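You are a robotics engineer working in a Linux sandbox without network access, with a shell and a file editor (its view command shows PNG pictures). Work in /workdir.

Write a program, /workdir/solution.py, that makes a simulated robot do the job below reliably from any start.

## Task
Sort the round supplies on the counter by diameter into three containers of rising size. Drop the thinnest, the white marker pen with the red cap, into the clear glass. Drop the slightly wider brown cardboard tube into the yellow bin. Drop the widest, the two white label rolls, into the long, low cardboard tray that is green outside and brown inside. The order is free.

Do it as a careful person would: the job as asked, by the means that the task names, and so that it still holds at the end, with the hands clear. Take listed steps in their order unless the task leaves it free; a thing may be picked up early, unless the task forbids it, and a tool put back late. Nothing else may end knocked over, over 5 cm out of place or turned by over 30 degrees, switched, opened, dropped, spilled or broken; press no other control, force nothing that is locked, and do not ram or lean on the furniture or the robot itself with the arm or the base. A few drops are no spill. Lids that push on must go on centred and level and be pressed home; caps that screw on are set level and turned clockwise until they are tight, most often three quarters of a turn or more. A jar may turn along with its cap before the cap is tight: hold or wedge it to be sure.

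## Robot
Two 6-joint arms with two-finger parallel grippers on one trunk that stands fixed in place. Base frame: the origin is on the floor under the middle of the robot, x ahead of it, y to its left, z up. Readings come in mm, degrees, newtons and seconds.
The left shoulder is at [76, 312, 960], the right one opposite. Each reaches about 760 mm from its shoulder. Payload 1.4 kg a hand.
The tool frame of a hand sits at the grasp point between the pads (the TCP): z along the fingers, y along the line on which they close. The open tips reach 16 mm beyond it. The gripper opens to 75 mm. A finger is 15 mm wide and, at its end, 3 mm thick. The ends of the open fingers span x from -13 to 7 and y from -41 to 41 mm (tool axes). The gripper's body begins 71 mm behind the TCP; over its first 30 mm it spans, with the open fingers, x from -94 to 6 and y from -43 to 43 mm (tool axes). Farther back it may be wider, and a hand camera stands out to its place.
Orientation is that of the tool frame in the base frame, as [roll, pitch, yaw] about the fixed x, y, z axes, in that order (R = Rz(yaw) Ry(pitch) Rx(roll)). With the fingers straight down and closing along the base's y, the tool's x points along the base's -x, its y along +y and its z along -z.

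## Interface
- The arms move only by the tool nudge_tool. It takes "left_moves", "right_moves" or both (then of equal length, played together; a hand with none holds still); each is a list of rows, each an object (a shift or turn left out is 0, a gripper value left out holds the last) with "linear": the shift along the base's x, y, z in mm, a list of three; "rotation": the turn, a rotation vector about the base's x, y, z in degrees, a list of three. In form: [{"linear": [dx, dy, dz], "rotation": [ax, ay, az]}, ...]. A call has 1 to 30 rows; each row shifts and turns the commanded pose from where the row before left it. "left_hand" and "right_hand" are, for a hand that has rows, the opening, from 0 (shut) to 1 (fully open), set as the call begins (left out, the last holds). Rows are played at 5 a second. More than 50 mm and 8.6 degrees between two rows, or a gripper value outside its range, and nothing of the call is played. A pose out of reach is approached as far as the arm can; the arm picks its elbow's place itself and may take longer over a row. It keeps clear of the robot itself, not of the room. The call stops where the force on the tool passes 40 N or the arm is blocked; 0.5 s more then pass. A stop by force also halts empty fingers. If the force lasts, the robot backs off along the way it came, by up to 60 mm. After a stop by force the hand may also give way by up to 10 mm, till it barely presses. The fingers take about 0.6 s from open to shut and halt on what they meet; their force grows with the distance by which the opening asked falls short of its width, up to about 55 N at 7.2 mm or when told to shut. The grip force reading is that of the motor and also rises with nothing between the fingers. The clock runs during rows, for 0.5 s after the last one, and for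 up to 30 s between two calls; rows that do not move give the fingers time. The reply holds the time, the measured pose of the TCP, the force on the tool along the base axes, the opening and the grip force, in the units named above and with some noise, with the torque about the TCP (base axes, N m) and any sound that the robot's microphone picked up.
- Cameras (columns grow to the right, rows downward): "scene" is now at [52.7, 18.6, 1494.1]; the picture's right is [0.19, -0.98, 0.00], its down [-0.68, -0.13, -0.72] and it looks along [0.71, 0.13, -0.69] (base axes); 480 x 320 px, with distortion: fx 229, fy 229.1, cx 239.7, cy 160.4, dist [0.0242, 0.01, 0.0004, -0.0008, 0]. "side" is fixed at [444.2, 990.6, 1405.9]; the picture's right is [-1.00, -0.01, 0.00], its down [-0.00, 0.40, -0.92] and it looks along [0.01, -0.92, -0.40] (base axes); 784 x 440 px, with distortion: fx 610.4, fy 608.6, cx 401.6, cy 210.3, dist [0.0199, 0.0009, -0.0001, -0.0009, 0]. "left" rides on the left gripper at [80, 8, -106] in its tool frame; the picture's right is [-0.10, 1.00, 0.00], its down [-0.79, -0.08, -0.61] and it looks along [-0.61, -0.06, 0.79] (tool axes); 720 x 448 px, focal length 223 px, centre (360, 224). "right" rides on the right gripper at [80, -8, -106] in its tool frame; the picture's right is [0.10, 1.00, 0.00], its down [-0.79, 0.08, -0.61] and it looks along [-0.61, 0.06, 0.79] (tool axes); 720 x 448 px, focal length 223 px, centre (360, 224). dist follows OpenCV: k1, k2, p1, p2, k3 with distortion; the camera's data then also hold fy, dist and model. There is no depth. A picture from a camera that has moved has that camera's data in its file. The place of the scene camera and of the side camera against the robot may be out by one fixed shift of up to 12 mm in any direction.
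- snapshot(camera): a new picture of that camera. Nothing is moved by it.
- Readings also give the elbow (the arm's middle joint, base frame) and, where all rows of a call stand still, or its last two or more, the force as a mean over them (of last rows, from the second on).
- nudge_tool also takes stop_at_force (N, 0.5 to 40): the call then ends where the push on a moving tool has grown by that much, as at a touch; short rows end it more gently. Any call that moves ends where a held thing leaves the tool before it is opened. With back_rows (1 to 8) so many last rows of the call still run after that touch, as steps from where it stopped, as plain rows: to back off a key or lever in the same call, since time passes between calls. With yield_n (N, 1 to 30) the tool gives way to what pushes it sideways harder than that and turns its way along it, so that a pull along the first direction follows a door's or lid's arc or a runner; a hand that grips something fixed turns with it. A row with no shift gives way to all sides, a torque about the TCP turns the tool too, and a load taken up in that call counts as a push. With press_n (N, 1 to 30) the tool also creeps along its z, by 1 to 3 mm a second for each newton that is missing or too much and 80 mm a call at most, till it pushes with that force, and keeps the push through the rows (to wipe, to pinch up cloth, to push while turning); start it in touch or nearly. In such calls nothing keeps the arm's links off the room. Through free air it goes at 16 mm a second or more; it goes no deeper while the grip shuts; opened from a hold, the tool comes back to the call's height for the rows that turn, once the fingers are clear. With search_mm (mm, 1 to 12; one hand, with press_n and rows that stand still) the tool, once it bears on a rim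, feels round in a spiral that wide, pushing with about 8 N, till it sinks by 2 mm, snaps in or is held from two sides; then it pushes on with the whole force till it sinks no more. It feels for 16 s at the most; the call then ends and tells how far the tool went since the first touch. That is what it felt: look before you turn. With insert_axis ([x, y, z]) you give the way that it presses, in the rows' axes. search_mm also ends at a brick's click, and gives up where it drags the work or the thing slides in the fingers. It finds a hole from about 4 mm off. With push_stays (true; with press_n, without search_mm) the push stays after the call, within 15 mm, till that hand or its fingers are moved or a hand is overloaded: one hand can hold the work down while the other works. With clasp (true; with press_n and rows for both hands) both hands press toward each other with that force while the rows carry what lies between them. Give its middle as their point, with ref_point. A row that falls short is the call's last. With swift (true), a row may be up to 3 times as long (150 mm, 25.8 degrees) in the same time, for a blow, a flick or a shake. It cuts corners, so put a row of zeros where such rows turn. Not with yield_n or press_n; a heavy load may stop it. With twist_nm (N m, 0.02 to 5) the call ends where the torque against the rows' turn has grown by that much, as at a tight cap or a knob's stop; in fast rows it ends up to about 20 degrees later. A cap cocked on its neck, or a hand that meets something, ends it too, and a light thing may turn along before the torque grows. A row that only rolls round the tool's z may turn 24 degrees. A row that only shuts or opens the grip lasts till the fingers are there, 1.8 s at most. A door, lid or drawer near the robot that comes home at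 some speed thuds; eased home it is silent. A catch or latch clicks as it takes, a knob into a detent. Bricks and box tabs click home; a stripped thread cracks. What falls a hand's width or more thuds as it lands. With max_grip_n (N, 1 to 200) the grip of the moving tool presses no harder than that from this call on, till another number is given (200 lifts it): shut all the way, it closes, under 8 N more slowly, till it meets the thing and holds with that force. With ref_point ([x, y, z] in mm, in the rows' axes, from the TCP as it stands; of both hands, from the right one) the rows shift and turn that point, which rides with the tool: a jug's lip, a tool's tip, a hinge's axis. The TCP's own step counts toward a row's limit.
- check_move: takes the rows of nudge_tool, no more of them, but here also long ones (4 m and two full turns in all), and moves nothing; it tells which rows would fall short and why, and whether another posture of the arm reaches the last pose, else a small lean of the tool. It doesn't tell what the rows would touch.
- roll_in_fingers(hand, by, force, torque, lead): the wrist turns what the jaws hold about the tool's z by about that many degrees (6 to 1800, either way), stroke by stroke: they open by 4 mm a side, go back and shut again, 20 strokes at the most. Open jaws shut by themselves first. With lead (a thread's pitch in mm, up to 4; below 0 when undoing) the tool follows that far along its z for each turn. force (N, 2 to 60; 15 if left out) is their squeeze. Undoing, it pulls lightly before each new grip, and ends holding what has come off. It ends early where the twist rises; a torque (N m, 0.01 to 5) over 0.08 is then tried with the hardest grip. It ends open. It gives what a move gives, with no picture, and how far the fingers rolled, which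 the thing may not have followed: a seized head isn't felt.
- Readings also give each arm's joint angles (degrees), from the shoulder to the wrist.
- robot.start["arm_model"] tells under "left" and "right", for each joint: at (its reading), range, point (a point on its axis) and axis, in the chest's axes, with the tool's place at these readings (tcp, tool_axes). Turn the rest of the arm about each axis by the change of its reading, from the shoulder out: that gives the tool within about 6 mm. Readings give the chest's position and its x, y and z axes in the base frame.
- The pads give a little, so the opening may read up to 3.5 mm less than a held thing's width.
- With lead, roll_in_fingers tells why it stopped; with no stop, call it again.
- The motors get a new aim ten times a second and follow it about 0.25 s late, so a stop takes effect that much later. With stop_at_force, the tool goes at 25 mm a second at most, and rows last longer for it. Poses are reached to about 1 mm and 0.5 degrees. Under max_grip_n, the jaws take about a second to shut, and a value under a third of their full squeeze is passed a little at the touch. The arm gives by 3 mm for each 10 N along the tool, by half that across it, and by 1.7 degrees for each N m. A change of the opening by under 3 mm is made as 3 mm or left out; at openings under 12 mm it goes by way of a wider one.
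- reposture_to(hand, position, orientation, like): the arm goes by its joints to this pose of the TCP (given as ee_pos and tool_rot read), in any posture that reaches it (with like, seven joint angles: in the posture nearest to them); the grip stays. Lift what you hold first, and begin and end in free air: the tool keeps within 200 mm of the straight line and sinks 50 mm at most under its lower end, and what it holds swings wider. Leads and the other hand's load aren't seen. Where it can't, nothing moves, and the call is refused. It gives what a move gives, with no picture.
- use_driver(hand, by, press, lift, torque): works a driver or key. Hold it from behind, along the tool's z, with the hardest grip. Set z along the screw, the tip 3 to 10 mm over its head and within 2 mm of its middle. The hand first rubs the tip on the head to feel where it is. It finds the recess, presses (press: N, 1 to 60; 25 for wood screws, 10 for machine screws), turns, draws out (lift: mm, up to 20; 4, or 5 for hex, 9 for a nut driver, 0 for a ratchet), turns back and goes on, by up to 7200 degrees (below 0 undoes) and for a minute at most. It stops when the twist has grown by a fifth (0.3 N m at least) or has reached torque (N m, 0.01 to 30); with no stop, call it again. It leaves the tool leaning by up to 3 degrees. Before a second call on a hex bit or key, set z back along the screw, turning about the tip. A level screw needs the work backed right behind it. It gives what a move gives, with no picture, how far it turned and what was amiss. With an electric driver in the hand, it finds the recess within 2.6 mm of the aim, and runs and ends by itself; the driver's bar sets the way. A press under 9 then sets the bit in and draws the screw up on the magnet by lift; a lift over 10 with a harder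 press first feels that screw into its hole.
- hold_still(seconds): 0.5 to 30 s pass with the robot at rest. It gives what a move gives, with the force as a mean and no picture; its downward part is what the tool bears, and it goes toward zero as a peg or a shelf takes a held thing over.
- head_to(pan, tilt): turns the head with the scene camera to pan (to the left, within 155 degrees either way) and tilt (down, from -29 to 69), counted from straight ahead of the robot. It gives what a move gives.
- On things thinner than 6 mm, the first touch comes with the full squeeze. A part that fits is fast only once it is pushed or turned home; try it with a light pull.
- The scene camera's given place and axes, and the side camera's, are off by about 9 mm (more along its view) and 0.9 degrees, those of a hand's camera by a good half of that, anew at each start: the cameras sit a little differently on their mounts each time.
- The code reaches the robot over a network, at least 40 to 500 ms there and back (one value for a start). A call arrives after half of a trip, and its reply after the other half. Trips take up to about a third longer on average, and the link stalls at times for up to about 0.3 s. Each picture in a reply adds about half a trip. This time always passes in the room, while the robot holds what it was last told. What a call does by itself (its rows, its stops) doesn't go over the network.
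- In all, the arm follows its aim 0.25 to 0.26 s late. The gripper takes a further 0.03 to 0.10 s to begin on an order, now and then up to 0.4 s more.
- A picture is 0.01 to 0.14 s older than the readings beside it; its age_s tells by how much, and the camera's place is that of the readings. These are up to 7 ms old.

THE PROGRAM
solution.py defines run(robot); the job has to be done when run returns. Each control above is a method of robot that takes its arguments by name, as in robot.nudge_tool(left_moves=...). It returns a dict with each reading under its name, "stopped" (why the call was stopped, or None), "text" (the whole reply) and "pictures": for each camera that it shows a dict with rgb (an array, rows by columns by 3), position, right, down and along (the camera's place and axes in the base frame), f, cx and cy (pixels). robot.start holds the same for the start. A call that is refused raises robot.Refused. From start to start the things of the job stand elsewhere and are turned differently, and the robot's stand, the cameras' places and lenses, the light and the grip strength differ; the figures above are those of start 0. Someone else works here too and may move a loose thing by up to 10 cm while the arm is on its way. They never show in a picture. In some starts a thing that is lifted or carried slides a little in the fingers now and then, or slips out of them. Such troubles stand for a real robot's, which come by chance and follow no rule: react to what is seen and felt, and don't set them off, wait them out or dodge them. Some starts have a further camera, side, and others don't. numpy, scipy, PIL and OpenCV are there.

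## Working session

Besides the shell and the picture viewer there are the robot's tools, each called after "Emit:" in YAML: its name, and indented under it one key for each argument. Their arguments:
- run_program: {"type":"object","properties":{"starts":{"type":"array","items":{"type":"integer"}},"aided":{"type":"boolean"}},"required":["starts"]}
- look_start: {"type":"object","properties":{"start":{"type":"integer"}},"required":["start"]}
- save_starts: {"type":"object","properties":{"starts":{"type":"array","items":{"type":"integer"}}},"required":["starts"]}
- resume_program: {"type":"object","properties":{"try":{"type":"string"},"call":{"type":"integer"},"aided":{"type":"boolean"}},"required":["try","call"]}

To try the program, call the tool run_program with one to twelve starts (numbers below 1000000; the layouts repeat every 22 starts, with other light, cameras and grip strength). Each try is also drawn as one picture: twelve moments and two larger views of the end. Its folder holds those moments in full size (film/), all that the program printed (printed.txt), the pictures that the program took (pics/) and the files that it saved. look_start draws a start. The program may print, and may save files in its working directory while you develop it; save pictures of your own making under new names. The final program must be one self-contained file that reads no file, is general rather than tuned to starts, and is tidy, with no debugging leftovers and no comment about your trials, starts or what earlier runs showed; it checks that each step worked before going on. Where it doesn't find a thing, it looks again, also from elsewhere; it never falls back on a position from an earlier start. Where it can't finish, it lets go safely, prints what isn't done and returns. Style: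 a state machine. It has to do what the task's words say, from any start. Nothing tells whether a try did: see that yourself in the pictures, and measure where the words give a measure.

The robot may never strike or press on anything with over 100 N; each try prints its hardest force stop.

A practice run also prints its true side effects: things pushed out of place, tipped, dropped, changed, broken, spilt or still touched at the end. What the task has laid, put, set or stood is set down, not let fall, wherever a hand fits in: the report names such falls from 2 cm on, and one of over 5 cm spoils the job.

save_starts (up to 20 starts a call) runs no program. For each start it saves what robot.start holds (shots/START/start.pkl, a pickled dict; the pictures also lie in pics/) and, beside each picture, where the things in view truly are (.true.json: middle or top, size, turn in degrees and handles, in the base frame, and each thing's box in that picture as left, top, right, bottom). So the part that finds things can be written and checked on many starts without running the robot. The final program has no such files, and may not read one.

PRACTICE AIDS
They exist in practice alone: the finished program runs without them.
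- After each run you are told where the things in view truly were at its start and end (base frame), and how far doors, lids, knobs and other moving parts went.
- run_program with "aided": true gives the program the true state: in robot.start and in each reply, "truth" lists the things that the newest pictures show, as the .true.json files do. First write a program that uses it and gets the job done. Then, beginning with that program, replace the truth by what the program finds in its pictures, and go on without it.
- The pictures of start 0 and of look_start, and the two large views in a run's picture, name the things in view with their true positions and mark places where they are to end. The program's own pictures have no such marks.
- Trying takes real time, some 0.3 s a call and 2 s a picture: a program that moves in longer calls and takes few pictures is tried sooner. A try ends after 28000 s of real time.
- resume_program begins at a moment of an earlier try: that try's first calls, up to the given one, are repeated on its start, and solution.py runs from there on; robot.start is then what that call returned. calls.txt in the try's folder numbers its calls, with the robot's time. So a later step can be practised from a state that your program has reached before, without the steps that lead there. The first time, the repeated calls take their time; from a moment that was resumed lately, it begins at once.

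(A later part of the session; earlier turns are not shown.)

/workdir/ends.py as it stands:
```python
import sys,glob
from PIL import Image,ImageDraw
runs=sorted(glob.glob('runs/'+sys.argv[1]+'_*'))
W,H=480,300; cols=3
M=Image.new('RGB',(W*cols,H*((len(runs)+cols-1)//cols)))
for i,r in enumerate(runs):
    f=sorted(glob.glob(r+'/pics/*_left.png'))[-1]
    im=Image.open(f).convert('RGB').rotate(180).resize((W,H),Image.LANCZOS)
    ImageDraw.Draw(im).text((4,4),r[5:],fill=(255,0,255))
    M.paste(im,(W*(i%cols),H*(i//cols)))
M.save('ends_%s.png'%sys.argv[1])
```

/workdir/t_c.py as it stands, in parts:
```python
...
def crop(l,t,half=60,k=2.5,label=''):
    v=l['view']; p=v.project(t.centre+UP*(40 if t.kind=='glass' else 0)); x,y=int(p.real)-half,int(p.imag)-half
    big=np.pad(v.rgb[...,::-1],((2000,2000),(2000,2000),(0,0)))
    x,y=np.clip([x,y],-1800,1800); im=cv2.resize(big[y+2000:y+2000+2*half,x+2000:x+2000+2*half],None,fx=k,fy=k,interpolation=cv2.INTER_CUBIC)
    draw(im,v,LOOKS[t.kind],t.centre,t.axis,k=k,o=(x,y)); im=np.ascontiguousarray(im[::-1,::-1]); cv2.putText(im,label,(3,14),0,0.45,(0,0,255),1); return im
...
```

View /workdir/runs/031_start2010/film.png

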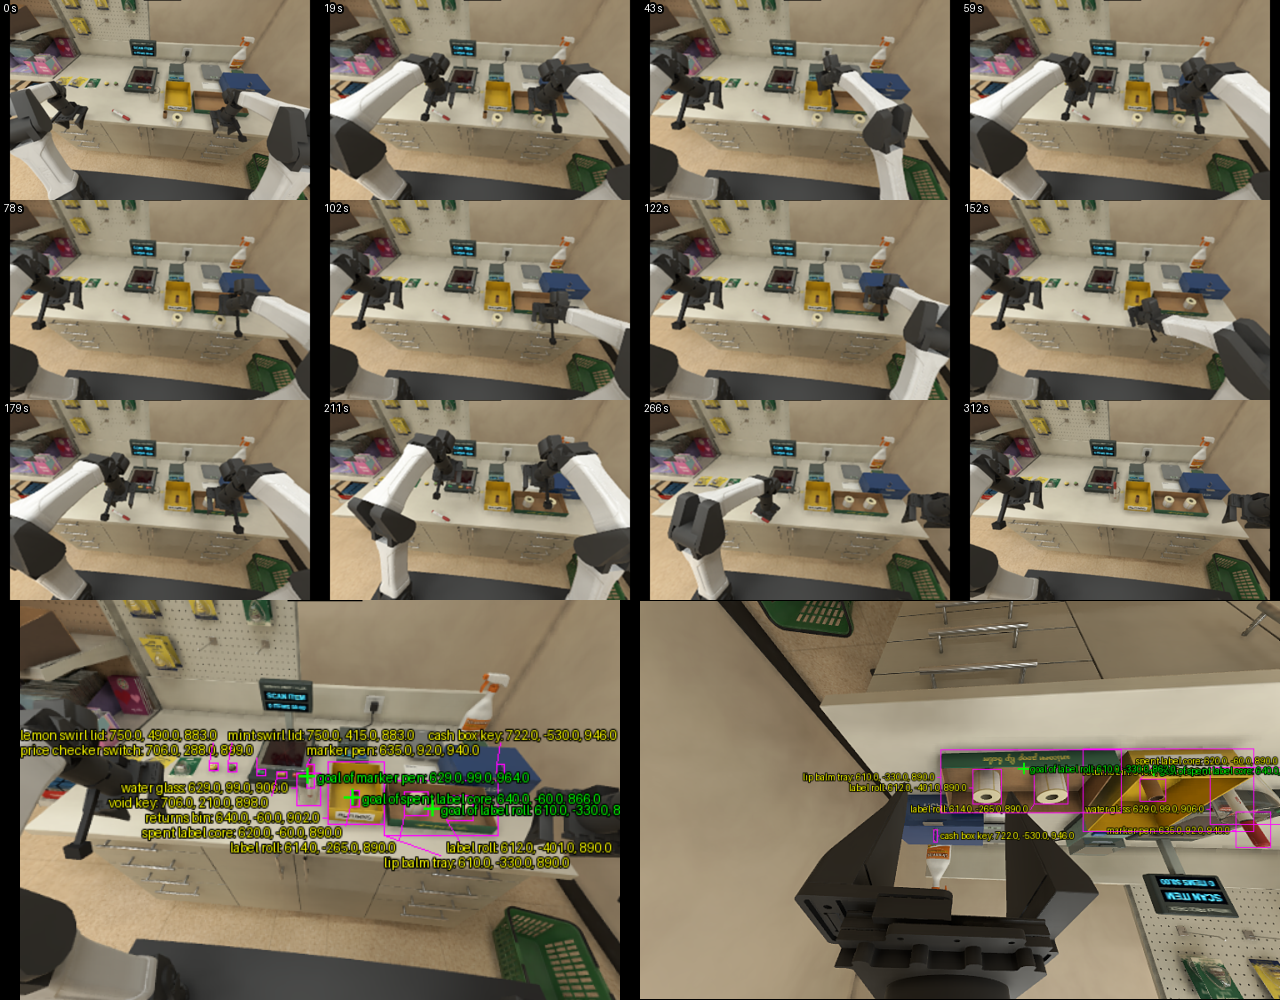

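Emit:
run_program:
  starts: [2013,2014,2016,2017,2018,2019,2020,2021,2022]

```text
start 2013: the program ran to its end; ended at 232 s after 117 calls; force stops 0; side effects: none; picture: runs/032_start2013/film.png
truly, at the start (base frame, mm): marker pen middle [470.0, 329.0, 869.0], turned 126.0 degrees; water glass middle [600.0, 205.0, 906.0], turned -164.0 degrees; spent label core middle [474.0, -82.0, 887.0], turned -107.0 degrees; returns bin middle [640.0, -60.0, 902.0], turned -90.0 degrees; label roll middle [482.0, -304.0, 887.0], turned -12.0 degrees; lip balm tray top [610.0, -330.0, 862.0], turned -90.0 degrees; label roll middle [483.0, -185.0, 887.0], turned 66.0 degrees; lip balm tray middle [610.0, -330.0, 890.0], turned -90.0 degrees; mint lip balm middle [750.0, 605.0, 877.0], turned -85.0 degrees; top supply chest drawer middle [744.0, -420.0, 744.0], slid to 0.0 (shut 0.0, open 615.0); lemon swirl lid middle [750.0, 490.0, 883.0], turned -90.0 degrees; lemon lip balm tester middle [750.0, 490.0, 866.0], turned -90.0 degrees; cash box key middle [722.0, -530.0, 946.0], turned to 0.0 degrees (shut 0.0, open 90.0); mint swirl lid middle [750.0, 415.0, 883.0], turned -90.0 degrees; price checker switch middle [706.0, 288.0, 899.0], turned to 12.0 degrees (shut -12.0, open 12.0); stock card middle [820.0, -330.0, 860.0], turned -90.0 degrees
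truly, at the end (base frame, mm): marker pen middle [608.0, 204.0, 940.0], turned -31.0 degrees; water glass middle [600.0, 205.0, 906.0], turned -164.0 degrees; spent label core middle [617.0, -60.0, 890.0], turned -126.0 degrees; returns bin middle [640.0, -60.0, 902.0], turned -90.0 degrees; label roll middle [614.0, -265.0, 890.0], turned -16.0 degrees; lip balm tray top [610.0, -330.0, 862.0], turned -90.0 degrees; label roll middle [616.0, -403.0, 890.0], turned 47.0 degrees; lip balm tray middle [610.0, -330.0, 890.0], turned -90.0 degrees; cash box key middle [722.0, -530.0, 946.0], turned to 0.0 degrees (shut 0.0, open 90.0); price checker switch middle [706.0, 288.0, 899.0], turned to 12.0 degrees (shut -12.0, open 12.0); mint swirl lid middle [750.0, 415.0, 883.0], turned -90.0 degrees; lemon swirl lid middle [750.0, 490.0, 883.0], turned -90.0 degrees; lemon lip balm tester middle [750.0, 490.0, 866.0], turned -90.0 degrees; void key middle [706.0, 210.0, 898.0], slid to -0.0 (shut 0.0, open 3.0)
truly, parts that move: top supply chest drawer slides from 0 (shut) to 615 (open) mm: 0 at the start, 0 to 0 on the way, 0 at the end; cash box key turns from 0 (shut) to 90 (open) degrees: 0 at the start, 0 to 0 on the way, 0 at the end; price checker switch turns from -12 (shut) to 12 (open) degrees: 12 at the start, 12 to 12 on the way, 12 at the end; void key slides from 0 (shut) to 3 (open) mm: -0 at the start, -0 to -0 on the way, -0 at the end; clear key slides from 0 (shut) to 3 (open) mm: -0 at the start, -0 to -0 on the way, -0 at the end; print key slides from 0 (shut) to 3 (open) mm: -0 at the start, -0 to -0 on the way, -0 at the end; label printer lid turns from 0 (shut) to 110 (open) degrees: -0 at the start, -0 to -0 on the way, -0 at the end; right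 counter cupboard door turns from 0 (shut) to 108 (open) degrees: 0 at the start, 0 to 0 on the way, 0 at the end
Done: all supplies are in their containers.

start 2014: the program ran to its end; ended at 229 s after 128 calls; force stops 0; side effects: none; picture: runs/032_start2014/film.png
truly, at the start (base frame, mm): marker pen middle [609.0, 200.0, 869.0], turned -2.0 degrees; water glass middle [539.0, 116.0, 906.0], turned -110.0 degrees; spent label core middle [439.0, 31.0, 887.0], turned -20.0 degrees; returns bin middle [640.0, -60.0, 902.0], turned -90.0 degrees; label roll middle [469.0, -328.0, 887.0], turned -174.0 degrees; lip balm tray top [610.0, -330.0, 862.0], turned -90.0 degrees; label roll middle [481.0, -72.0, 887.0], turned -158.0 degrees; price checker switch middle [706.0, 288.0, 899.0], turned to 12.0 degrees (shut -12.0, open 12.0); lip balm tray middle [610.0, -330.0, 890.0], turned -90.0 degrees; void key middle [706.0, 210.0, 898.0], slid to -0.0 (shut 0.0, open 3.0); clear key middle [706.0, 150.0, 898.0], slid to -0.0 (shut 0.0, open 3.0); mint swirl lid middle [750.0, 415.0, 883.0], turned -90.0 degrees; mint lip balm tester middle [750.0, 415.0, 866.0], turned -90.0 degrees; lemon swirl lid middle [750.0, 490.0, 883.0], turned -90.0 degrees; lemon lip balm tester middle [750.0, 490.0, 866.0], turned -90.0 degrees; left counter cupboard door middle [479.0, 299.0, 491.0], turned to 0.0 degrees (shut 0.0, open 108.0)
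truly, at the end (base frame, mm): marker pen middle [542.0, 95.0, 938.0], turned 98.0 degrees; water glass middle [539.0, 116.0, 906.0], turned -110.0 degrees; spent label core middle [620.0, -56.0, 890.0], turned -34.0 degrees; returns bin middle [640.0, -60.0, 902.0], turned -90.0 degrees; label roll middle [611.0, -398.0, 890.0], turned -166.0 degrees; lip balm tray top [610.0, -330.0, 862.0], turned -90.0 degrees; label roll middle [608.0, -260.0, 890.0], turned 171.0 degrees; lip balm tray middle [610.0, -330.0, 890.0], turned -90.0 degrees; cash box key middle [722.0, -530.0, 946.0], turned to 0.0 degrees (shut 0.0, open 90.0); price checker switch middle [706.0, 288.0, 899.0], turned to 12.0 degrees (shut -12.0, open 12.0); mint swirl lid middle [750.0, 415.0, 883.0], turned -90.0 degrees; lemon swirl lid middle [750.0, 490.0, 883.0], turned -90.0 degrees; mint lip balm tester middle [750.0, 415.0, 866.0], turned -90.0 degrees; void key middle [706.0, 210.0, 898.0], slid to -0.0 (shut 0.0, open 3.0); lemon lip balm tester middle [750.0, 490.0, 866.0], turned -90.0 degrees
truly, parts that move: price checker switch turns from -12 (shut) to 12 (open) degrees: 12 at the start, 12 to 12 on the way, 12 at the end; void key slides from 0 (shut) to 3 (open) mm: -0 at the start, -0 to -0 on the way, -0 at the end; clear key slides from 0 (shut) to 3 (open) mm: -0 at the start, -0 to -0 on the way, -0 at the end; left counter cupboard door turns from 0 (shut) to 108 (open) degrees: 0 at the start, 0 to 0 on the way, 0 at the end; print key slides from 0 (shut) to 3 (open) mm: -0 at the start, -0 to -0 on the way, -0 at the end; cash box key turns from 0 (shut) to 90 (open) degrees: 0 at the start, 0 to 0 on the way, 0 at the end; right counter cupboard door turns from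 0 (shut) to 108 (open) degrees: 0 at the start, 0 to 0 on the way, 0 at the end; label printer lid turns from 0 (shut) to 110 (open) degrees: -0 at the start, -0 to -0 on the way, -0 at the end
Done: all supplies are in their containers.

start 2016: the program ran to its end; ended at 286 s after 126 calls; force stops 0; side effects: none; picture: runs/032_start2016/film.png
truly, at the start (base frame, mm): marker pen middle [448.0, 253.0, 869.0], turned 82.0 degrees; water glass middle [597.0, 267.0, 906.0], turned 70.0 degrees; spent label core middle [456.0, 154.0, 887.0], turned -25.0 degrees; returns bin middle [640.0, 40.0, 902.0], turned -90.0 degrees; label roll middle [477.0, -183.0, 887.0], turned -177.0 degrees; lip balm tray top [610.0, -230.0, 862.0], turned -90.0 degrees; label roll middle [474.0, -10.0, 887.0], turned -167.0 degrees; lip balm tray middle [610.0, -230.0, 890.0], turned -90.0 degrees; void key middle [706.0, 310.0, 898.0], slid to -0.0 (shut 0.0, open 3.0); clear key middle [706.0, 250.0, 898.0], slid to -0.0 (shut 0.0, open 3.0); price checker switch middle [706.0, 388.0, 899.0], turned to 12.0 degrees (shut -12.0, open 12.0); cash box key middle [722.0, -430.0, 946.0], turned to 0.0 degrees (shut 0.0, open 90.0); top supply chest drawer middle [744.0, -320.0, 744.0], slid to 0.0 (shut 0.0, open 615.0); mint swirl lid middle [750.0, 515.0, 883.0], turned -90.0 degrees; cash box middle [790.0, -430.0, 897.0], turned -90.0 degrees; mint lip balm tester middle [750.0, 515.0, 866.0], turned -90.0 degrees
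truly, at the end (base frame, mm): marker pen middle [593.0, 271.0, 940.0], turned 62.0 degrees; water glass middle [597.0, 267.0, 906.0], turned 70.0 degrees; spent label core middle [615.0, 36.0, 890.0], turned -14.0 degrees; returns bin middle [640.0, 40.0, 902.0], turned -90.0 degrees; label roll middle [612.0, -163.0, 890.0], turned 174.0 degrees; lip balm tray top [610.0, -230.0, 862.0], turned -90.0 degrees; label roll middle [615.0, -296.0, 890.0], turned 163.0 degrees; lip balm tray middle [610.0, -230.0, 890.0], turned -90.0 degrees; cash box key middle [722.0, -430.0, 946.0], turned to 0.0 degrees (shut 0.0, open 90.0); price checker switch middle [706.0, 388.0, 899.0], turned to 12.0 degrees (shut -12.0, open 12.0); void key middle [706.0, 310.0, 898.0], slid to -0.0 (shut 0.0, open 3.0); clear key middle [706.0, 250.0, 898.0], slid to -0.0 (shut 0.0, open 3.0); mint swirl lid middle [750.0, 515.0, 883.0], turned -90.0 degrees; cash box lid middle [787.0, -430.0, 950.0], turned to -0.0 degrees (shut 0.0, open 105.0); mint lip balm tester middle [750.0, 515.0, 866.0], turned -90.0 degrees
truly, parts that move: void key slides from 0 (shut) to 3 (open) mm: -0 at the start, -0 to -0 on the way, -0 at the end; clear key slides from 0 (shut) to 3 (open) mm: -0 at the start, -0 to -0 on the way, -0 at the end; price checker switch turns from -12 (shut) to 12 (open) degrees: 12 at the start, 12 to 12 on the way, 12 at the end; cash box key turns from 0 (shut) to 90 (open) degrees: 0 at the start, 0 to 0 on the way, 0 at the end; top supply chest drawer slides from 0 (shut) to 615 (open) mm: 0 at the start, 0 to 0 on the way, 0 at the end; cash box lid turns from 0 (shut) to 105 (open) degrees: -0 at the start, -0 to -0 on the way, -0 at the end; print key slides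 from 0 (shut) to 3 (open) mm: -0 at the start, -0 to -0 on the way, -0 at the end; right counter cupboard door turns from 0 (shut) to 108 (open) degrees: 0 at the start, 0 to 0 on the way, 0 at the end
Done: all supplies are in their containers.

start 2017: the program ran to its end; ended at 308 s after 138 calls; force stops 0; side effects: none; picture: runs/032_start2017/film.png
truly, at the start (base frame, mm): marker pen middle [428.0, 412.0, 869.0], turned 81.0 degrees; water glass middle [580.0, 239.0, 906.0], turned -159.0 degrees; spent label core middle [450.0, 50.0, 887.0], turned -27.0 degrees; returns bin middle [590.0, 40.0, 902.0], turned -90.0 degrees; label roll middle [424.0, -186.0, 887.0], turned 52.0 degrees; lip balm tray top [560.0, -230.0, 862.0], turned -90.0 degrees; label roll middle [415.0, -45.0, 887.0], turned 117.0 degrees; lip balm tray middle [560.0, -230.0, 890.0], turned -90.0 degrees; top supply chest drawer middle [694.0, -320.0, 744.0], slid to 0.0 (shut 0.0, open 615.0); cash box middle [740.0, -430.0, 897.0], turned -90.0 degrees; cash box lid middle [737.0, -430.0, 950.0], turned to -0.0 degrees (shut 0.0, open 105.0); stock card middle [770.0, -230.0, 860.0], turned -90.0 degrees; price checker switch middle [656.0, 388.0, 899.0], turned to 12.0 degrees (shut -12.0, open 12.0); lemon swirl lid middle [700.0, 590.0, 883.0], turned -90.0 degrees; lemon lip balm tester middle [700.0, 590.0, 866.0], turned -90.0 degrees; mint swirl lid middle [700.0, 515.0, 883.0], turned -90.0 degrees
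truly, at the end (base frame, mm): marker pen middle [582.0, 240.0, 940.0], turned -21.0 degrees; water glass middle [580.0, 239.0, 906.0], turned -159.0 degrees; spent label core middle [572.0, 41.0, 890.0], turned -17.0 degrees; returns bin middle [590.0, 40.0, 902.0], turned -90.0 degrees; label roll middle [563.0, -162.0, 890.0], turned 42.0 degrees; lip balm tray top [560.0, -230.0, 862.0], turned -90.0 degrees; label roll middle [559.0, -299.0, 890.0], turned 89.0 degrees; cash box key middle [672.0, -430.0, 946.0], turned to 0.0 degrees (shut 0.0, open 90.0); price checker switch middle [656.0, 388.0, 899.0], turned to 12.0 degrees (shut -12.0, open 12.0); lip balm tray middle [560.0, -230.0, 890.0], turned -90.0 degrees; void key middle [656.0, 310.0, 898.0], slid to -0.0 (shut 0.0, open 3.0); clear key middle [656.0, 250.0, 898.0], slid to -0.0 (shut 0.0, open 3.0); cash box lid middle [737.0, -430.0, 950.0], turned to -0.0 degrees (shut 0.0, open 105.0); mint swirl lid middle [700.0, 515.0, 883.0], turned -90.0 degrees; mint lip balm tester middle [700.0, 515.0, 866.0], turned -90.0 degrees; lemon swirl lid middle [700.0, 590.0, 883.0], turned -90.0 degrees
truly, parts that move: top supply chest drawer slides from 0 (shut) to 615 (open) mm: 0 at the start, 0 to 0 on the way, 0 at the end; cash box lid turns from 0 (shut) to 105 (open) degrees: -0 at the start, -0 to -0 on the way, -0 at the end; price checker switch turns from -12 (shut) to 12 (open) degrees: 12 at the start, 12 to 12 on the way, 12 at the end; clear key slides from 0 (shut) to 3 (open) mm: -0 at the start, -0 to -0 on the way, -0 at the end; void key slides from 0 (shut) to 3 (open) mm: -0 at the start, -0 to -0 on the way, -0 at the end; print key slides from 0 (shut) to 3 (open) mm: -0 at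 the start, -0 to -0 on the way, -0 at the end; cash box key turns from 0 (shut) to 90 (open) degrees: 0 at the start, 0 to 0 on the way, 0 at the end; label printer lid turns from 0 (shut) to 110 (open) degrees: -0 at the start, -0 to -0 on the way, -0 at the end
Done: all supplies are in their containers.

start 2018: the program ran to its end; ended at 268 s after 123 calls; force stops 0; side effects: none; picture: runs/032_start2018/film.png
truly, at the start (base frame, mm): marker pen middle [490.0, 161.0, 869.0], turned 98.0 degrees; water glass middle [587.0, 154.0, 906.0], turned -110.0 degrees; spent label core middle [448.0, -42.0, 887.0], turned -164.0 degrees; returns bin middle [590.0, -10.0, 902.0], turned -90.0 degrees; label roll middle [423.0, -285.0, 887.0], turned -115.0 degrees; lip balm tray top [560.0, -280.0, 862.0], turned -90.0 degrees; label roll middle [430.0, -110.0, 887.0], turned -90.0 degrees; lip balm tray middle [560.0, -280.0, 890.0], turned -90.0 degrees; price checker switch middle [656.0, 338.0, 899.0], turned to 12.0 degrees (shut -12.0, open 12.0); void key middle [656.0, 260.0, 898.0], slid to -0.0 (shut 0.0, open 3.0); clear key middle [656.0, 200.0, 898.0], slid to -0.0 (shut 0.0, open 3.0); mint swirl lid middle [700.0, 465.0, 883.0], turned -90.0 degrees; lemon swirl lid middle [700.0, 540.0, 883.0], turned -90.0 degrees; lemon lip balm tester middle [700.0, 540.0, 866.0], turned -90.0 degrees; left counter cupboard door middle [429.0, 349.0, 491.0], turned to 0.0 degrees (shut 0.0, open 108.0); cash box key middle [672.0, -480.0, 946.0], turned to 0.0 degrees (shut 0.0, open 90.0)
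truly, at the end (base frame, mm): marker pen middle [585.0, 149.0, 940.0], turned -56.0 degrees; water glass middle [587.0, 154.0, 906.0], turned -110.0 degrees; spent label core middle [572.0, -23.0, 890.0], turned -112.0 degrees; returns bin middle [592.0, -22.0, 902.0], turned -85.0 degrees; label roll middle [557.0, -211.0, 890.0], turned -116.0 degrees; lip balm tray top [560.0, -280.0, 862.0], turned -90.0 degrees; label roll middle [563.0, -350.0, 890.0], turned -116.0 degrees; lip balm tray middle [560.0, -280.0, 890.0], turned -90.0 degrees; cash box key middle [672.0, -480.0, 946.0], turned to 0.0 degrees (shut 0.0, open 90.0); price checker switch middle [656.0, 338.0, 899.0], turned to 12.0 degrees (shut -12.0, open 12.0); void key middle [656.0, 260.0, 898.0], slid to -0.0 (shut 0.0, open 3.0); mint swirl lid middle [700.0, 465.0, 883.0], turned -90.0 degrees; mint lip balm tester middle [700.0, 465.0, 866.0], turned -90.0 degrees; cash box lid middle [737.0, -480.0, 950.0], turned to -0.0 degrees (shut 0.0, open 105.0); lemon swirl lid middle [700.0, 540.0, 883.0], turned -90.0 degrees; clear key middle [656.0, 200.0, 898.0], slid to -0.0 (shut 0.0, open 3.0)
truly, parts that move: price checker switch turns from -12 (shut) to 12 (open) degrees: 12 at the start, 12 to 12 on the way, 12 at the end; void key slides from 0 (shut) to 3 (open) mm: -0 at the start, -0 to -0 on the way, -0 at the end; clear key slides from 0 (shut) to 3 (open) mm: -0 at the start, -0 to -0 on the way, -0 at the end; left counter cupboard door turns from 0 (shut) to 108 (open) degrees: 0 at the start, 0 to 0 on the way, 0 at the end; cash box key turns from 0 (shut) to 90 (open) degrees: 0 at the start, 0 to 0 on the way, 0 at the end; print key slides from 0 (shut) to 3 (open)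 mm: -0 at the start, -0 to -0 on the way, -0 at the end; cash box lid turns from 0 (shut) to 105 (open) degrees: -0 at the start, -0 to -0 on the way, -0 at the end; label printer lid turns from 0 (shut) to 110 (open) degrees: -0 at the start, -0 to -0 on the way, -0 at the end
Done: all supplies are in their containers.

start 2019: the program ran to its end; ended at 251 s after 126 calls; force stops 0; side effects: none; picture: runs/032_start2019/film.png
truly, at the start (base frame, mm): marker pen middle [539.0, 239.0, 869.0], turned -80.0 degrees; water glass middle [634.0, 259.0, 906.0], turned -46.0 degrees; spent label core middle [516.0, 65.0, 887.0], turned 51.0 degrees; returns bin middle [680.0, 33.0, 902.0], turned 86.0 degrees; label roll middle [521.0, -332.0, 887.0], turned 95.0 degrees; lip balm tray top [660.0, -280.0, 862.0], turned -90.0 degrees; label roll middle [524.0, -134.0, 887.0], turned 25.0 degrees; lip balm tray middle [660.0, -280.0, 890.0], turned -90.0 degrees; void key middle [756.0, 260.0, 898.0], slid to -0.0 (shut 0.0, open 3.0); price checker switch middle [756.0, 338.0, 899.0], turned to 12.0 degrees (shut -12.0, open 12.0); clear key middle [756.0, 200.0, 898.0], slid to -0.0 (shut 0.0, open 3.0); left counter cupboard door middle [529.0, 349.0, 491.0], turned to 0.0 degrees (shut 0.0, open 108.0); cash box key middle [772.0, -480.0, 946.0], turned to 0.0 degrees (shut 0.0, open 90.0); top supply chest drawer middle [794.0, -370.0, 744.0], slid to 0.0 (shut 0.0, open 615.0); mint swirl lid middle [800.0, 465.0, 883.0], turned -90.0 degrees; mint lip balm tester middle [800.0, 465.0, 866.0], turned -90.0 degrees
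truly, at the end (base frame, mm): marker pen middle [628.0, 258.0, 940.0], turned 39.0 degrees; water glass middle [634.0, 259.0, 906.0], turned -46.0 degrees; spent label core middle [658.0, 33.0, 890.0], turned 71.0 degrees; returns bin middle [680.0, 33.0, 902.0], turned 86.0 degrees; label roll middle [659.0, -352.0, 890.0], turned 101.0 degrees; lip balm tray top [660.0, -280.0, 862.0], turned -90.0 degrees; label roll middle [668.0, -211.0, 890.0], turned 7.0 degrees; lip balm tray middle [660.0, -280.0, 890.0], turned -90.0 degrees; cash box key middle [772.0, -480.0, 946.0], turned to 0.0 degrees (shut 0.0, open 90.0); price checker switch middle [756.0, 338.0, 899.0], turned to 12.0 degrees (shut -12.0, open 12.0)
truly, parts that move: void key slides from 0 (shut) to 3 (open) mm: -0 at the start, -0 to -0 on the way, -0 at the end; price checker switch turns from -12 (shut) to 12 (open) degrees: 12 at the start, 12 to 12 on the way, 12 at the end; clear key slides from 0 (shut) to 3 (open) mm: -0 at the start, -0 to -0 on the way, -0 at the end; left counter cupboard door turns from 0 (shut) to 108 (open) degrees: 0 at the start, 0 to 0 on the way, 0 at the end; cash box key turns from 0 (shut) to 90 (open) degrees: 0 at the start, 0 to 0 on the way, 0 at the end; top supply chest drawer slides from 0 (shut) to 615 (open) mm: 0 at the start, 0 to 0 on the way, 0 at the end; print key slides from 0 (shut) to 3 (open) mm: -0 at the start, -0 to -0 on the way, -0 at the end; label printer lid turns from 0 (shut) to 110 (open) degrees: -0 at the start, -0 to -0 on the way, -0 at the end
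Done: all supplies are in their containers.

start 2020: the program ran to its end; ended at 242 s after 123 calls; force stops 0; side effects: none; picture: runs/032_start2020/film.png
truly, at the start (base frame, mm): marker pen middle [458.0, 372.0, 869.0], turned 167.0 degrees; water glass middle [563.0, 276.0, 906.0], turned -28.0 degrees; spent label core middle [414.0, 25.0, 887.0], turned -92.0 degrees; returns bin middle [579.0, 2.0, 902.0], turned -89.0 degrees; label roll middle [412.0, -257.0, 887.0], turned 60.0 degrees; lip balm tray top [560.0, -280.0, 862.0], turned -90.0 degrees; label roll middle [418.0, -63.0, 887.0], turned 169.0 degrees; lip balm tray middle [560.0, -280.0, 890.0], turned -90.0 degrees; lemon swirl lid middle [700.0, 540.0, 883.0], turned -90.0 degrees; mint lip balm middle [700.0, 655.0, 877.0], turned -85.0 degrees; mint swirl lid middle [700.0, 465.0, 883.0], turned -90.0 degrees; price checker switch middle [656.0, 338.0, 899.0], turned to 12.0 degrees (shut -12.0, open 12.0); cash box key middle [672.0, -480.0, 946.0], turned to 0.0 degrees (shut 0.0, open 90.0); top supply chest drawer middle [694.0, -370.0, 744.0], slid to 0.0 (shut 0.0, open 615.0); lemon lip balm middle [705.0, 770.0, 877.0], turned -102.0 degrees; void key middle [656.0, 260.0, 898.0], slid to -0.0 (shut 0.0, open 3.0)
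truly, at the end (base frame, mm): marker pen middle [584.0, 276.0, 937.0], turned 179.0 degrees; water glass middle [563.0, 276.0, 906.0], turned -28.0 degrees; spent label core middle [560.0, -2.0, 890.0], turned -68.0 degrees; returns bin middle [579.0, 2.0, 902.0], turned -89.0 degrees; label roll middle [563.0, -211.0, 890.0], turned 55.0 degrees; lip balm tray top [560.0, -280.0, 862.0], turned -90.0 degrees; label roll middle [556.0, -351.0, 890.0], turned 138.0 degrees; lip balm tray middle [560.0, -280.0, 890.0], turned -90.0 degrees; cash box key middle [672.0, -480.0, 946.0], turned to 0.0 degrees (shut 0.0, open 90.0); price checker switch middle [656.0, 338.0, 899.0], turned to 12.0 degrees (shut -12.0, open 12.0); void key middle [656.0, 260.0, 898.0], slid to -0.0 (shut 0.0, open 3.0); mint swirl lid middle [700.0, 465.0, 883.0], turned -90.0 degrees; cash box lid middle [737.0, -480.0, 950.0], turned to -0.0 degrees (shut 0.0, open 105.0); mint lip balm tester middle [700.0, 465.0, 866.0], turned -90.0 degrees; lemon swirl lid middle [700.0, 540.0, 883.0], turned -90.0 degrees; lemon lip balm tester middle [700.0, 540.0, 866.0], turned -90.0 degrees
truly, parts that move: price checker switch turns from -12 (shut) to 12 (open) degrees: 12 at the start, 12 to 12 on the way, 12 at the end; cash box key turns from 0 (shut) to 90 (open) degrees: 0 at the start, 0 to 0 on the way, 0 at the end; top supply chest drawer slides from 0 (shut) to 615 (open) mm: 0 at the start, 0 to 0 on the way, 0 at the end; void key slides from 0 (shut) to 3 (open) mm: -0 at the start, -0 to -0 on the way, -0 at the end; clear key slides from 0 (shut) to 3 (open) mm: -0 at the start, -0 to -0 on the way, -0 at the end; print key slides from 0 (shut) to 3 (open) mm: -0 at the start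, -0 to -0 on the way, -0 at the end; cash box lid turns from 0 (shut) to 105 (open) degrees: -0 at the start, -0 to -0 on the way, -0 at the end; right counter cupboard door turns from 0 (shut) to 108 (open) degrees: 0 at the start, 0 to 0 on the way, 0 at the end
Done: all supplies are in their containers.

start 2021: the program ran to its end; ended at 294 s after 147 calls; force stops 0; side effects: none; picture: runs/032_start2021/film.png
truly, at the start (base frame, mm): marker pen middle [530.0, 318.0, 869.0], turned 104.0 degrees; water glass middle [626.0, 261.0, 906.0], turned 90.0 degrees; spent label core middle [438.0, 72.0, 887.0], turned -99.0 degrees; returns bin middle [640.0, -10.0, 902.0], turned -90.0 degrees; label roll middle [470.0, -247.0, 887.0], turned 178.0 degrees; lip balm tray top [610.0, -280.0, 862.0], turned -90.0 degrees; label roll middle [451.0, -130.0, 887.0], turned 127.0 degrees; lip balm tray middle [610.0, -280.0, 890.0], turned -90.0 degrees; lemon swirl lid middle [750.0, 540.0, 883.0], turned -90.0 degrees; lemon lip balm tester middle [750.0, 540.0, 866.0], turned -90.0 degrees; mint lip balm middle [750.0, 655.0, 877.0], turned -85.0 degrees; price checker switch middle [706.0, 338.0, 899.0], turned to 12.0 degrees (shut -12.0, open 12.0); mint swirl lid middle [750.0, 465.0, 883.0], turned -90.0 degrees
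truly, at the end (base frame, mm): marker pen middle [623.0, 256.0, 940.0], turned 147.0 degrees; water glass middle [626.0, 261.0, 906.0], turned 90.0 degrees; spent label core middle [621.0, -10.0, 890.0], turned -127.0 degrees; returns bin middle [640.0, -10.0, 902.0], turned -90.0 degrees; label roll middle [584.0, -329.0, 893.0], turned 83.0 degrees; lip balm tray top [609.0, -280.0, 862.0], turned -90.0 degrees; label roll middle [610.0, -210.0, 890.0], turned 105.0 degrees; lip balm tray middle [609.0, -280.0, 890.0], turned -90.0 degrees; cash box key middle [722.0, -480.0, 946.0], turned to 0.0 degrees (shut 0.0, open 90.0); price checker switch middle [706.0, 338.0, 899.0], turned to 12.0 degrees (shut -12.0, open 12.0); void key middle [706.0, 260.0, 898.0], slid to -0.0 (shut 0.0, open 3.0); mint swirl lid middle [750.0, 465.0, 883.0], turned -90.0 degrees; mint lip balm tester middle [750.0, 465.0, 866.0], turned -90.0 degrees; lemon swirl lid middle [750.0, 540.0, 883.0], turned -90.0 degrees; cash box lid middle [787.0, -480.0, 950.0], turned to -0.0 degrees (shut 0.0, open 105.0); clear key middle [706.0, 200.0, 898.0], slid to -0.0 (shut 0.0, open 3.0)
truly, parts that move: price checker switch turns from -12 (shut) to 12 (open) degrees: 12 at the start, 12 to 12 on the way, 12 at the end; clear key slides from 0 (shut) to 3 (open) mm: -0 at the start, -0 to -0 on the way, -0 at the end; void key slides from 0 (shut) to 3 (open) mm: -0 at the start, -0 to -0 on the way, -0 at the end; cash box key turns from 0 (shut) to 90 (open) degrees: 0 at the start, 0 to 0 on the way, 0 at the end; print key slides from 0 (shut) to 3 (open) mm: -0 at the start, -0 to -0 on the way, -0 at the end; cash box lid turns from 0 (shut) to 105 (open) degrees: -0 at the start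, -0 to -0 on the way, -0 at the end; right counter cupboard door turns from 0 (shut) to 108 (open) degrees: 0 at the start, 0 to 0 on the way, 0 at the end; label printer lid turns from 0 (shut) to 110 (open) degrees: -0 at the start, -0 to -0 on the way, -0 at the end
The roll slipped out of the fingers.
The marker slipped out of the fingers.
Done: all supplies are in their containers.

start 2022: the program ran to its end; ended at 226 s after 117 calls; force stops 0; side effects: none; picture: runs/032_start2022/film.png
truly, at the start (base frame, mm): marker pen middle [620.0, 344.0, 869.0], turned 150.0 degrees; water glass middle [652.0, 214.0, 906.0], turned -114.0 degrees; spent label core middle [484.0, 160.0, 887.0], turned 13.0 degrees; returns bin middle [690.0, 40.0, 902.0], turned -90.0 degrees; label roll middle [532.0, -208.0, 887.0], turned -80.0 degrees; lip balm tray top [660.0, -230.0, 862.0], turned -90.0 degrees; label roll middle [508.0, -33.0, 887.0], turned -178.0 degrees; lip balm tray middle [660.0, -230.0, 890.0], turned -90.0 degrees; void key middle [756.0, 310.0, 898.0], slid to -0.0 (shut 0.0, open 3.0); clear key middle [756.0, 250.0, 898.0], slid to -0.0 (shut 0.0, open 3.0); price checker switch middle [756.0, 388.0, 899.0], turned to 12.0 degrees (shut -12.0, open 12.0); cash box key middle [772.0, -430.0, 946.0], turned to 0.0 degrees (shut 0.0, open 90.0); top supply chest drawer middle [794.0, -320.0, 744.0], slid to 0.0 (shut 0.0, open 615.0); left counter cupboard door middle [529.0, 399.0, 491.0], turned to 0.0 degrees (shut 0.0, open 108.0)
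truly, at the end (base frame, mm): marker pen middle [639.0, 198.0, 937.0], turned -116.0 degrees; water glass middle [652.0, 214.0, 906.0], turned -114.0 degrees; spent label core middle [670.0, 33.0, 890.0], turned 23.0 degrees; returns bin middle [690.0, 40.0, 902.0], turned -90.0 degrees; label roll middle [665.0, -301.0, 890.0], turned -88.0 degrees; lip balm tray top [660.0, -230.0, 862.0], turned -90.0 degrees; label roll middle [665.0, -164.0, 890.0], turned 160.0 degrees; lip balm tray middle [660.0, -230.0, 890.0], turned -90.0 degrees; cash box key middle [772.0, -430.0, 946.0], turned to 0.0 degrees (shut 0.0, open 90.0); price checker switch middle [756.0, 388.0, 899.0], turned to 12.0 degrees (shut -12.0, open 12.0); void key middle [756.0, 310.0, 898.0], slid to -0.0 (shut 0.0, open 3.0)
truly, parts that move: void key slides from 0 (shut) to 3 (open) mm: -0 at the start, -0 to -0 on the way, -0 at the end; clear key slides from 0 (shut) to 3 (open) mm: -0 at the start, -0 to -0 on the way, -0 at the end; price checker switch turns from -12 (shut) to 12 (open) degrees: 12 at the start, 12 to 12 on the way, 12 at the end; cash box key turns from 0 (shut) to 90 (open) degrees: 0 at the start, 0 to 0 on the way, 0 at the end; top supply chest drawer slides from 0 (shut) to 615 (open) mm: 0 at the start, 0 to 0 on the way, 0 at the end; left counter cupboard door turns from 0 (shut) to 108 (open) degrees: 0 at the start, 0 to 0 on the way, 0 at the end; print key slides from 0 (shut) to 3 (open) mm: -0 at the start, -0 to -0 on the way, -0 at the end; cash box lid turns from 0 (shut) to 105 (open) degrees: -0 at the start, -0 to -0 on the way, -0 at the end
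Done: all supplies are in their containers.
```

View /workdir/runs/032_start2021/film.png

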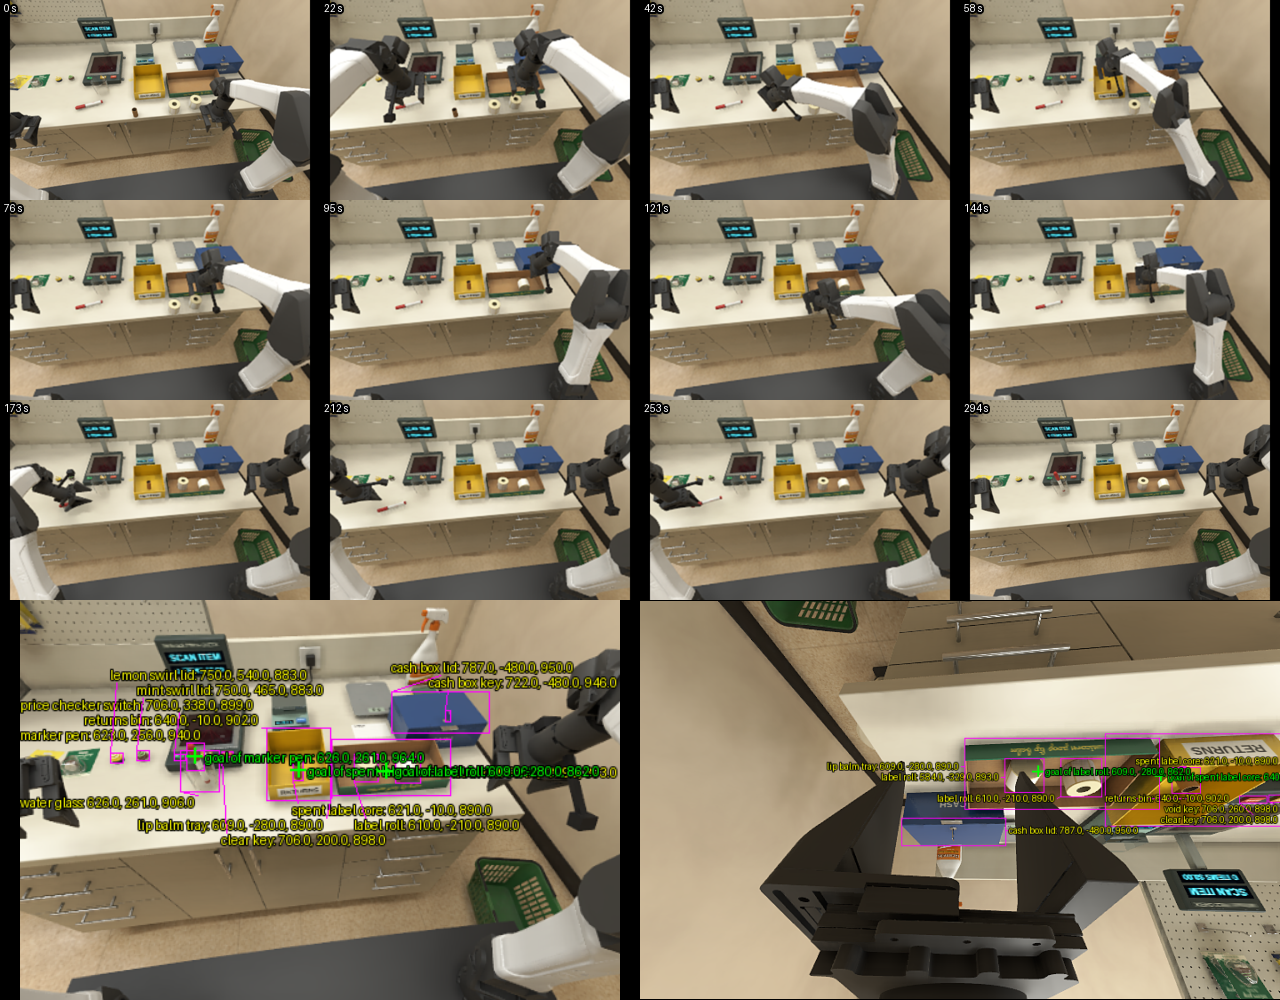

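View /workdir/runs/032_start2018/film.png

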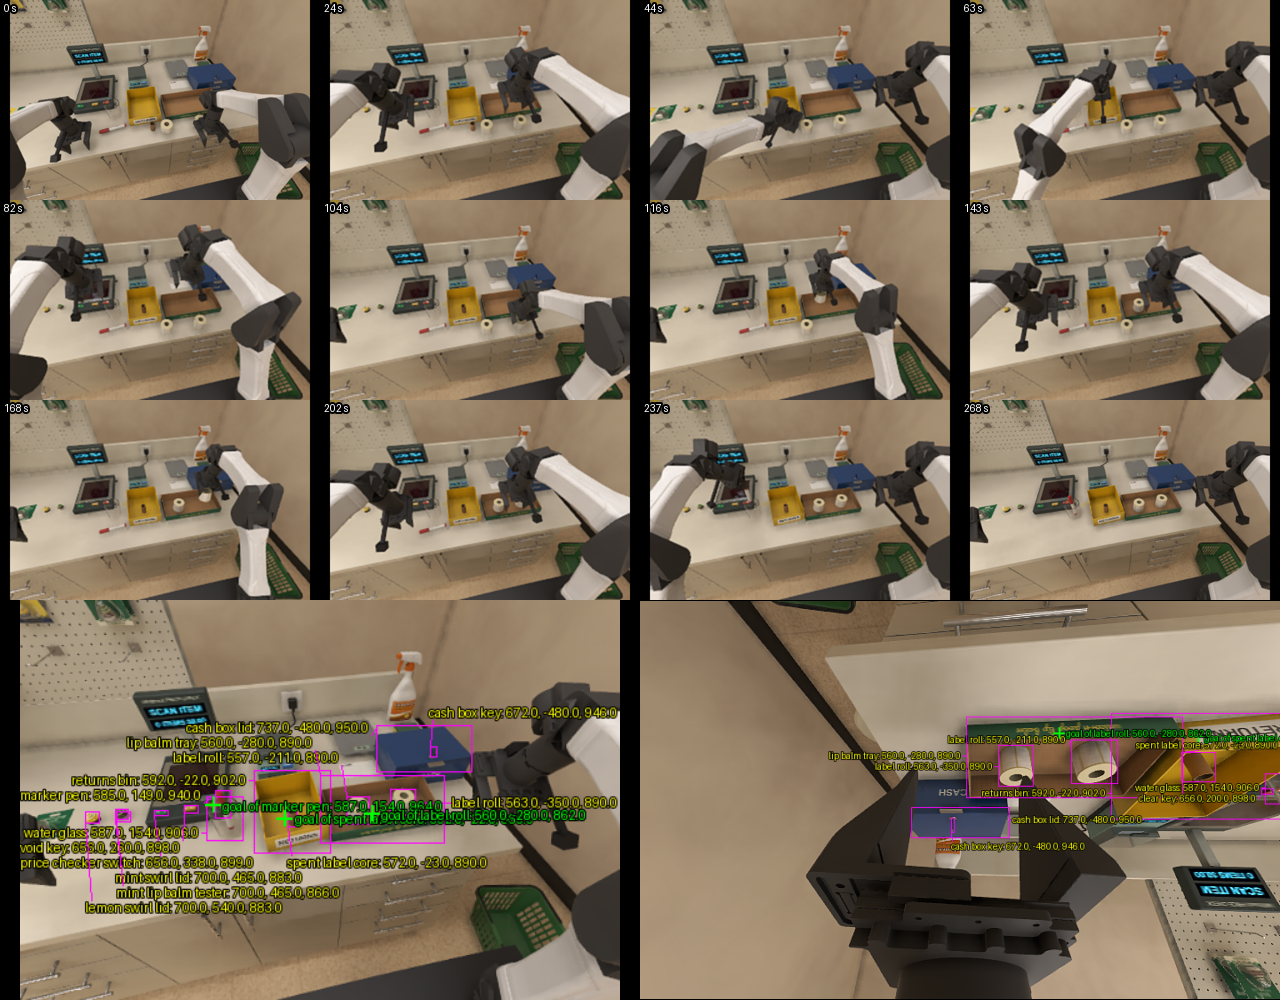

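```bash
cd /workdir && python3 ends.py 032 && cat runs/032_start2018/calls.txt | cut -c1-170 | head -130; ls runs/032_start2018/pics | grep png | tr '\n' ' '
```

```text
1 2.5 s nudge_tool
2 5.9 s nudge_tool
3 6.3 s snapshot
4 6.7 s snapshot
5 9.3 s nudge_tool
6 9.7 s snapshot
7 10.2 s snapshot
8 13.4 s nudge_tool
9 13.8 s snapshot
10 14.4 s snapshot
11 17.1 s nudge_tool
12 17.4 s snapshot
13 17.9 s snapshot
14 23.7 s nudge_tool
15 27.1 s nudge_tool
16 28.9 s nudge_tool
17 30.8 s nudge_tool
18 33.5 s nudge_tool
19 33.9 s snapshot
20 36.7 s nudge_tool
21 38.5 s nudge_tool
22 40.5 s nudge_tool
23 44.5 s nudge_tool
24 46.3 s nudge_tool
25 49.9 s nudge_tool
26 52.5 s nudge_tool
27 52.8 s snapshot
28 56.5 s nudge_tool
29 56.8 s snapshot
30 59.4 s nudge_tool
31 61.4 s nudge_tool
32 63.2 s nudge_tool
33 63.6 s snapshot
34 69.6 s nudge_tool
35 71.6 s nudge_tool
36 73.0 s nudge_tool
37 75.9 s nudge_tool
38 76.2 s snapshot
39 78.2 s nudge_tool
40 81.6 s nudge_tool
41 82.0 s snapshot
42 82.5 s snapshot
43 85.3 s nudge_tool
44 85.8 s snapshot
45 86.4 s snapshot
46 91.8 s nudge_tool
47 94.9 s nudge_tool
48 95.2 s snapshot
49 97.8 s nudge_tool
50 101.8 s nudge_tool
51 103.7 s nudge_tool
52 106.8 s nudge_tool
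53 109.3 s nudge_tool
54 109.6 s snapshot
55 112.5 s nudge_tool
56 112.9 s snapshot
57 116.3 s nudge_tool
58 118.2 s nudge_tool
59 118.5 s snapshot
60 123.3 s nudge_tool
61 124.8 s nudge_tool
62 128.4 s nudge_tool
63 128.8 s snapshot
64 133.4 s nudge_tool
65 133.7 s snapshot
66 134.4 s snapshot
67 137.0 s nudge_tool
68 137.4 s snapshot
69 137.9 s snapshot
70 142.8 s nudge_tool
71 145.9 s nudge_tool
72 148.7 s nudge_tool
73 150.6 s nudge_tool
74 152.5 s nudge_tool
75 152.8 s snapshot
76 157.7 s nudge_tool
77 159.6 s nudge_tool
78 161.7 s nudge_tool
79 164.1 s nudge_tool
80 164.5 s snapshot
81 168.3 s nudge_tool
82 168.6 s snapshot
83 171.3 s nudge_tool
84 173.2 s nudge_tool
85 173.6 s snapshot
86 178.5 s nudge_tool
87 181.2 s nudge_tool
88 183.6 s nudge_tool
89 183.9 s snapshot
90 188.5 s nudge_tool
91 189.0 s snapshot
92 189.5 s snapshot
93 192.3 s nudge_tool
94 192.6 s snapshot
95 193.2 s snapshot
96 201.7 s nudge_tool
97 207.5 s nudge_tool
98 207.9 s snapshot
99 211.5 s nudge_tool
100 213.3 s nudge_tool
101 217.8 s nudge_tool
102 219.8 s nudge_tool
103 222.1 s nudge_tool
104 224.7 s nudge_tool
105 225.0 s snapshot
106 230.3 s nudge_tool
107 230.6 s snapshot
108 235.5 s nudge_tool
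109 237.3 s nudge_tool
110 239.2 s nudge_tool
111 239.6 s snapshot
112 245.6 s nudge_tool
113 247.1 s nudge_tool
114 250.1 s nudge_tool
115 250.4 s snapshot
116 253.8 s nudge_tool
117 257.4 s nudge_tool
118 257.7 s snapshot
119 258.3 s snapshot
120 261.1 s nudge_tool
121 261.4 s snapshot
122 262.0 s snapshot
123 268.2 s nudge_tool
000_left.png 000_right.png 000_scene.png 000_side.png 004_left.png 005_right.png 007_left.png 008_right.png 011_left.png 012_right.png 014_left.png 015_right.png 023_left.png 034_left.png 037_left.png 042_left.png 049_left.png 053_left.png 054_right.png 056_left.png 057_right.png 061_right.png 070_right.png 072_right.png 076_right.png 081_right.png 084_left.png 085_right.png 087_left.png 088_right.png 096_right.png 102_right.png 105_right.png 108_right.png 113_right.png 116_left.png 117_right.png 119_left.png 120_right.png 124_left.png 133_left.png 135_left.png 140_left.png 145_left.png 148_left.png 149_right.png 151_left.png 152_right.png 
```

```bash
cd /workdir && ls runs/032_start2018/film && python3 - <<'E'
from PIL import Image, ImageDraw
import glob, numpy as np
fs=sorted(glob.glob('runs/032_start2018/film/*.png'))+sorted(glob.glob('runs/032_start2018/film/*.jpg'))
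print([ (f.split('/')[-1],Image.open(f).size) for f in fs])
fs=fs[:12]
M=Image.new('RGB',(4*400,3*320))
for i,f in enumerate(fs):
    im=Image.open(f).convert('RGB'); w,h=im.size
    c=im.crop((int(w*.25),int(h*.33),int(w*.6),int(h*.75))).resize((400,320),Image.LANCZOS)
    ImageDraw.Draw(c).text((4,4),f.split('/')[-1],fill=(255,0,255))
    M.paste(c,(400*(i%4),320*(i//4)))
M.save('tmp2018.png')
E
```

```text
00_0s.png
01_24s.png
02_44s.png
03_63s.png
04_82s.png
05_104s.png
06_116s.png
07_143s.png
08_168s.png
09_202s.png
10_237s.png
11_268s.png
[('00_0s.png', (640, 400)), ('01_24s.png', (640, 400)), ('02_44s.png', (640, 400)), ('03_63s.png', (640, 400)), ('04_82s.png', (640, 400)), ('05_104s.png', (640, 400)), ('06_116s.png', (640, 400)), ('07_143s.png', (640, 400)), ('08_168s.png', (640, 400)), ('09_202s.png', (640, 400)), ('10_237s.png', (640, 400)), ('11_268s.png', (640, 400))]
```

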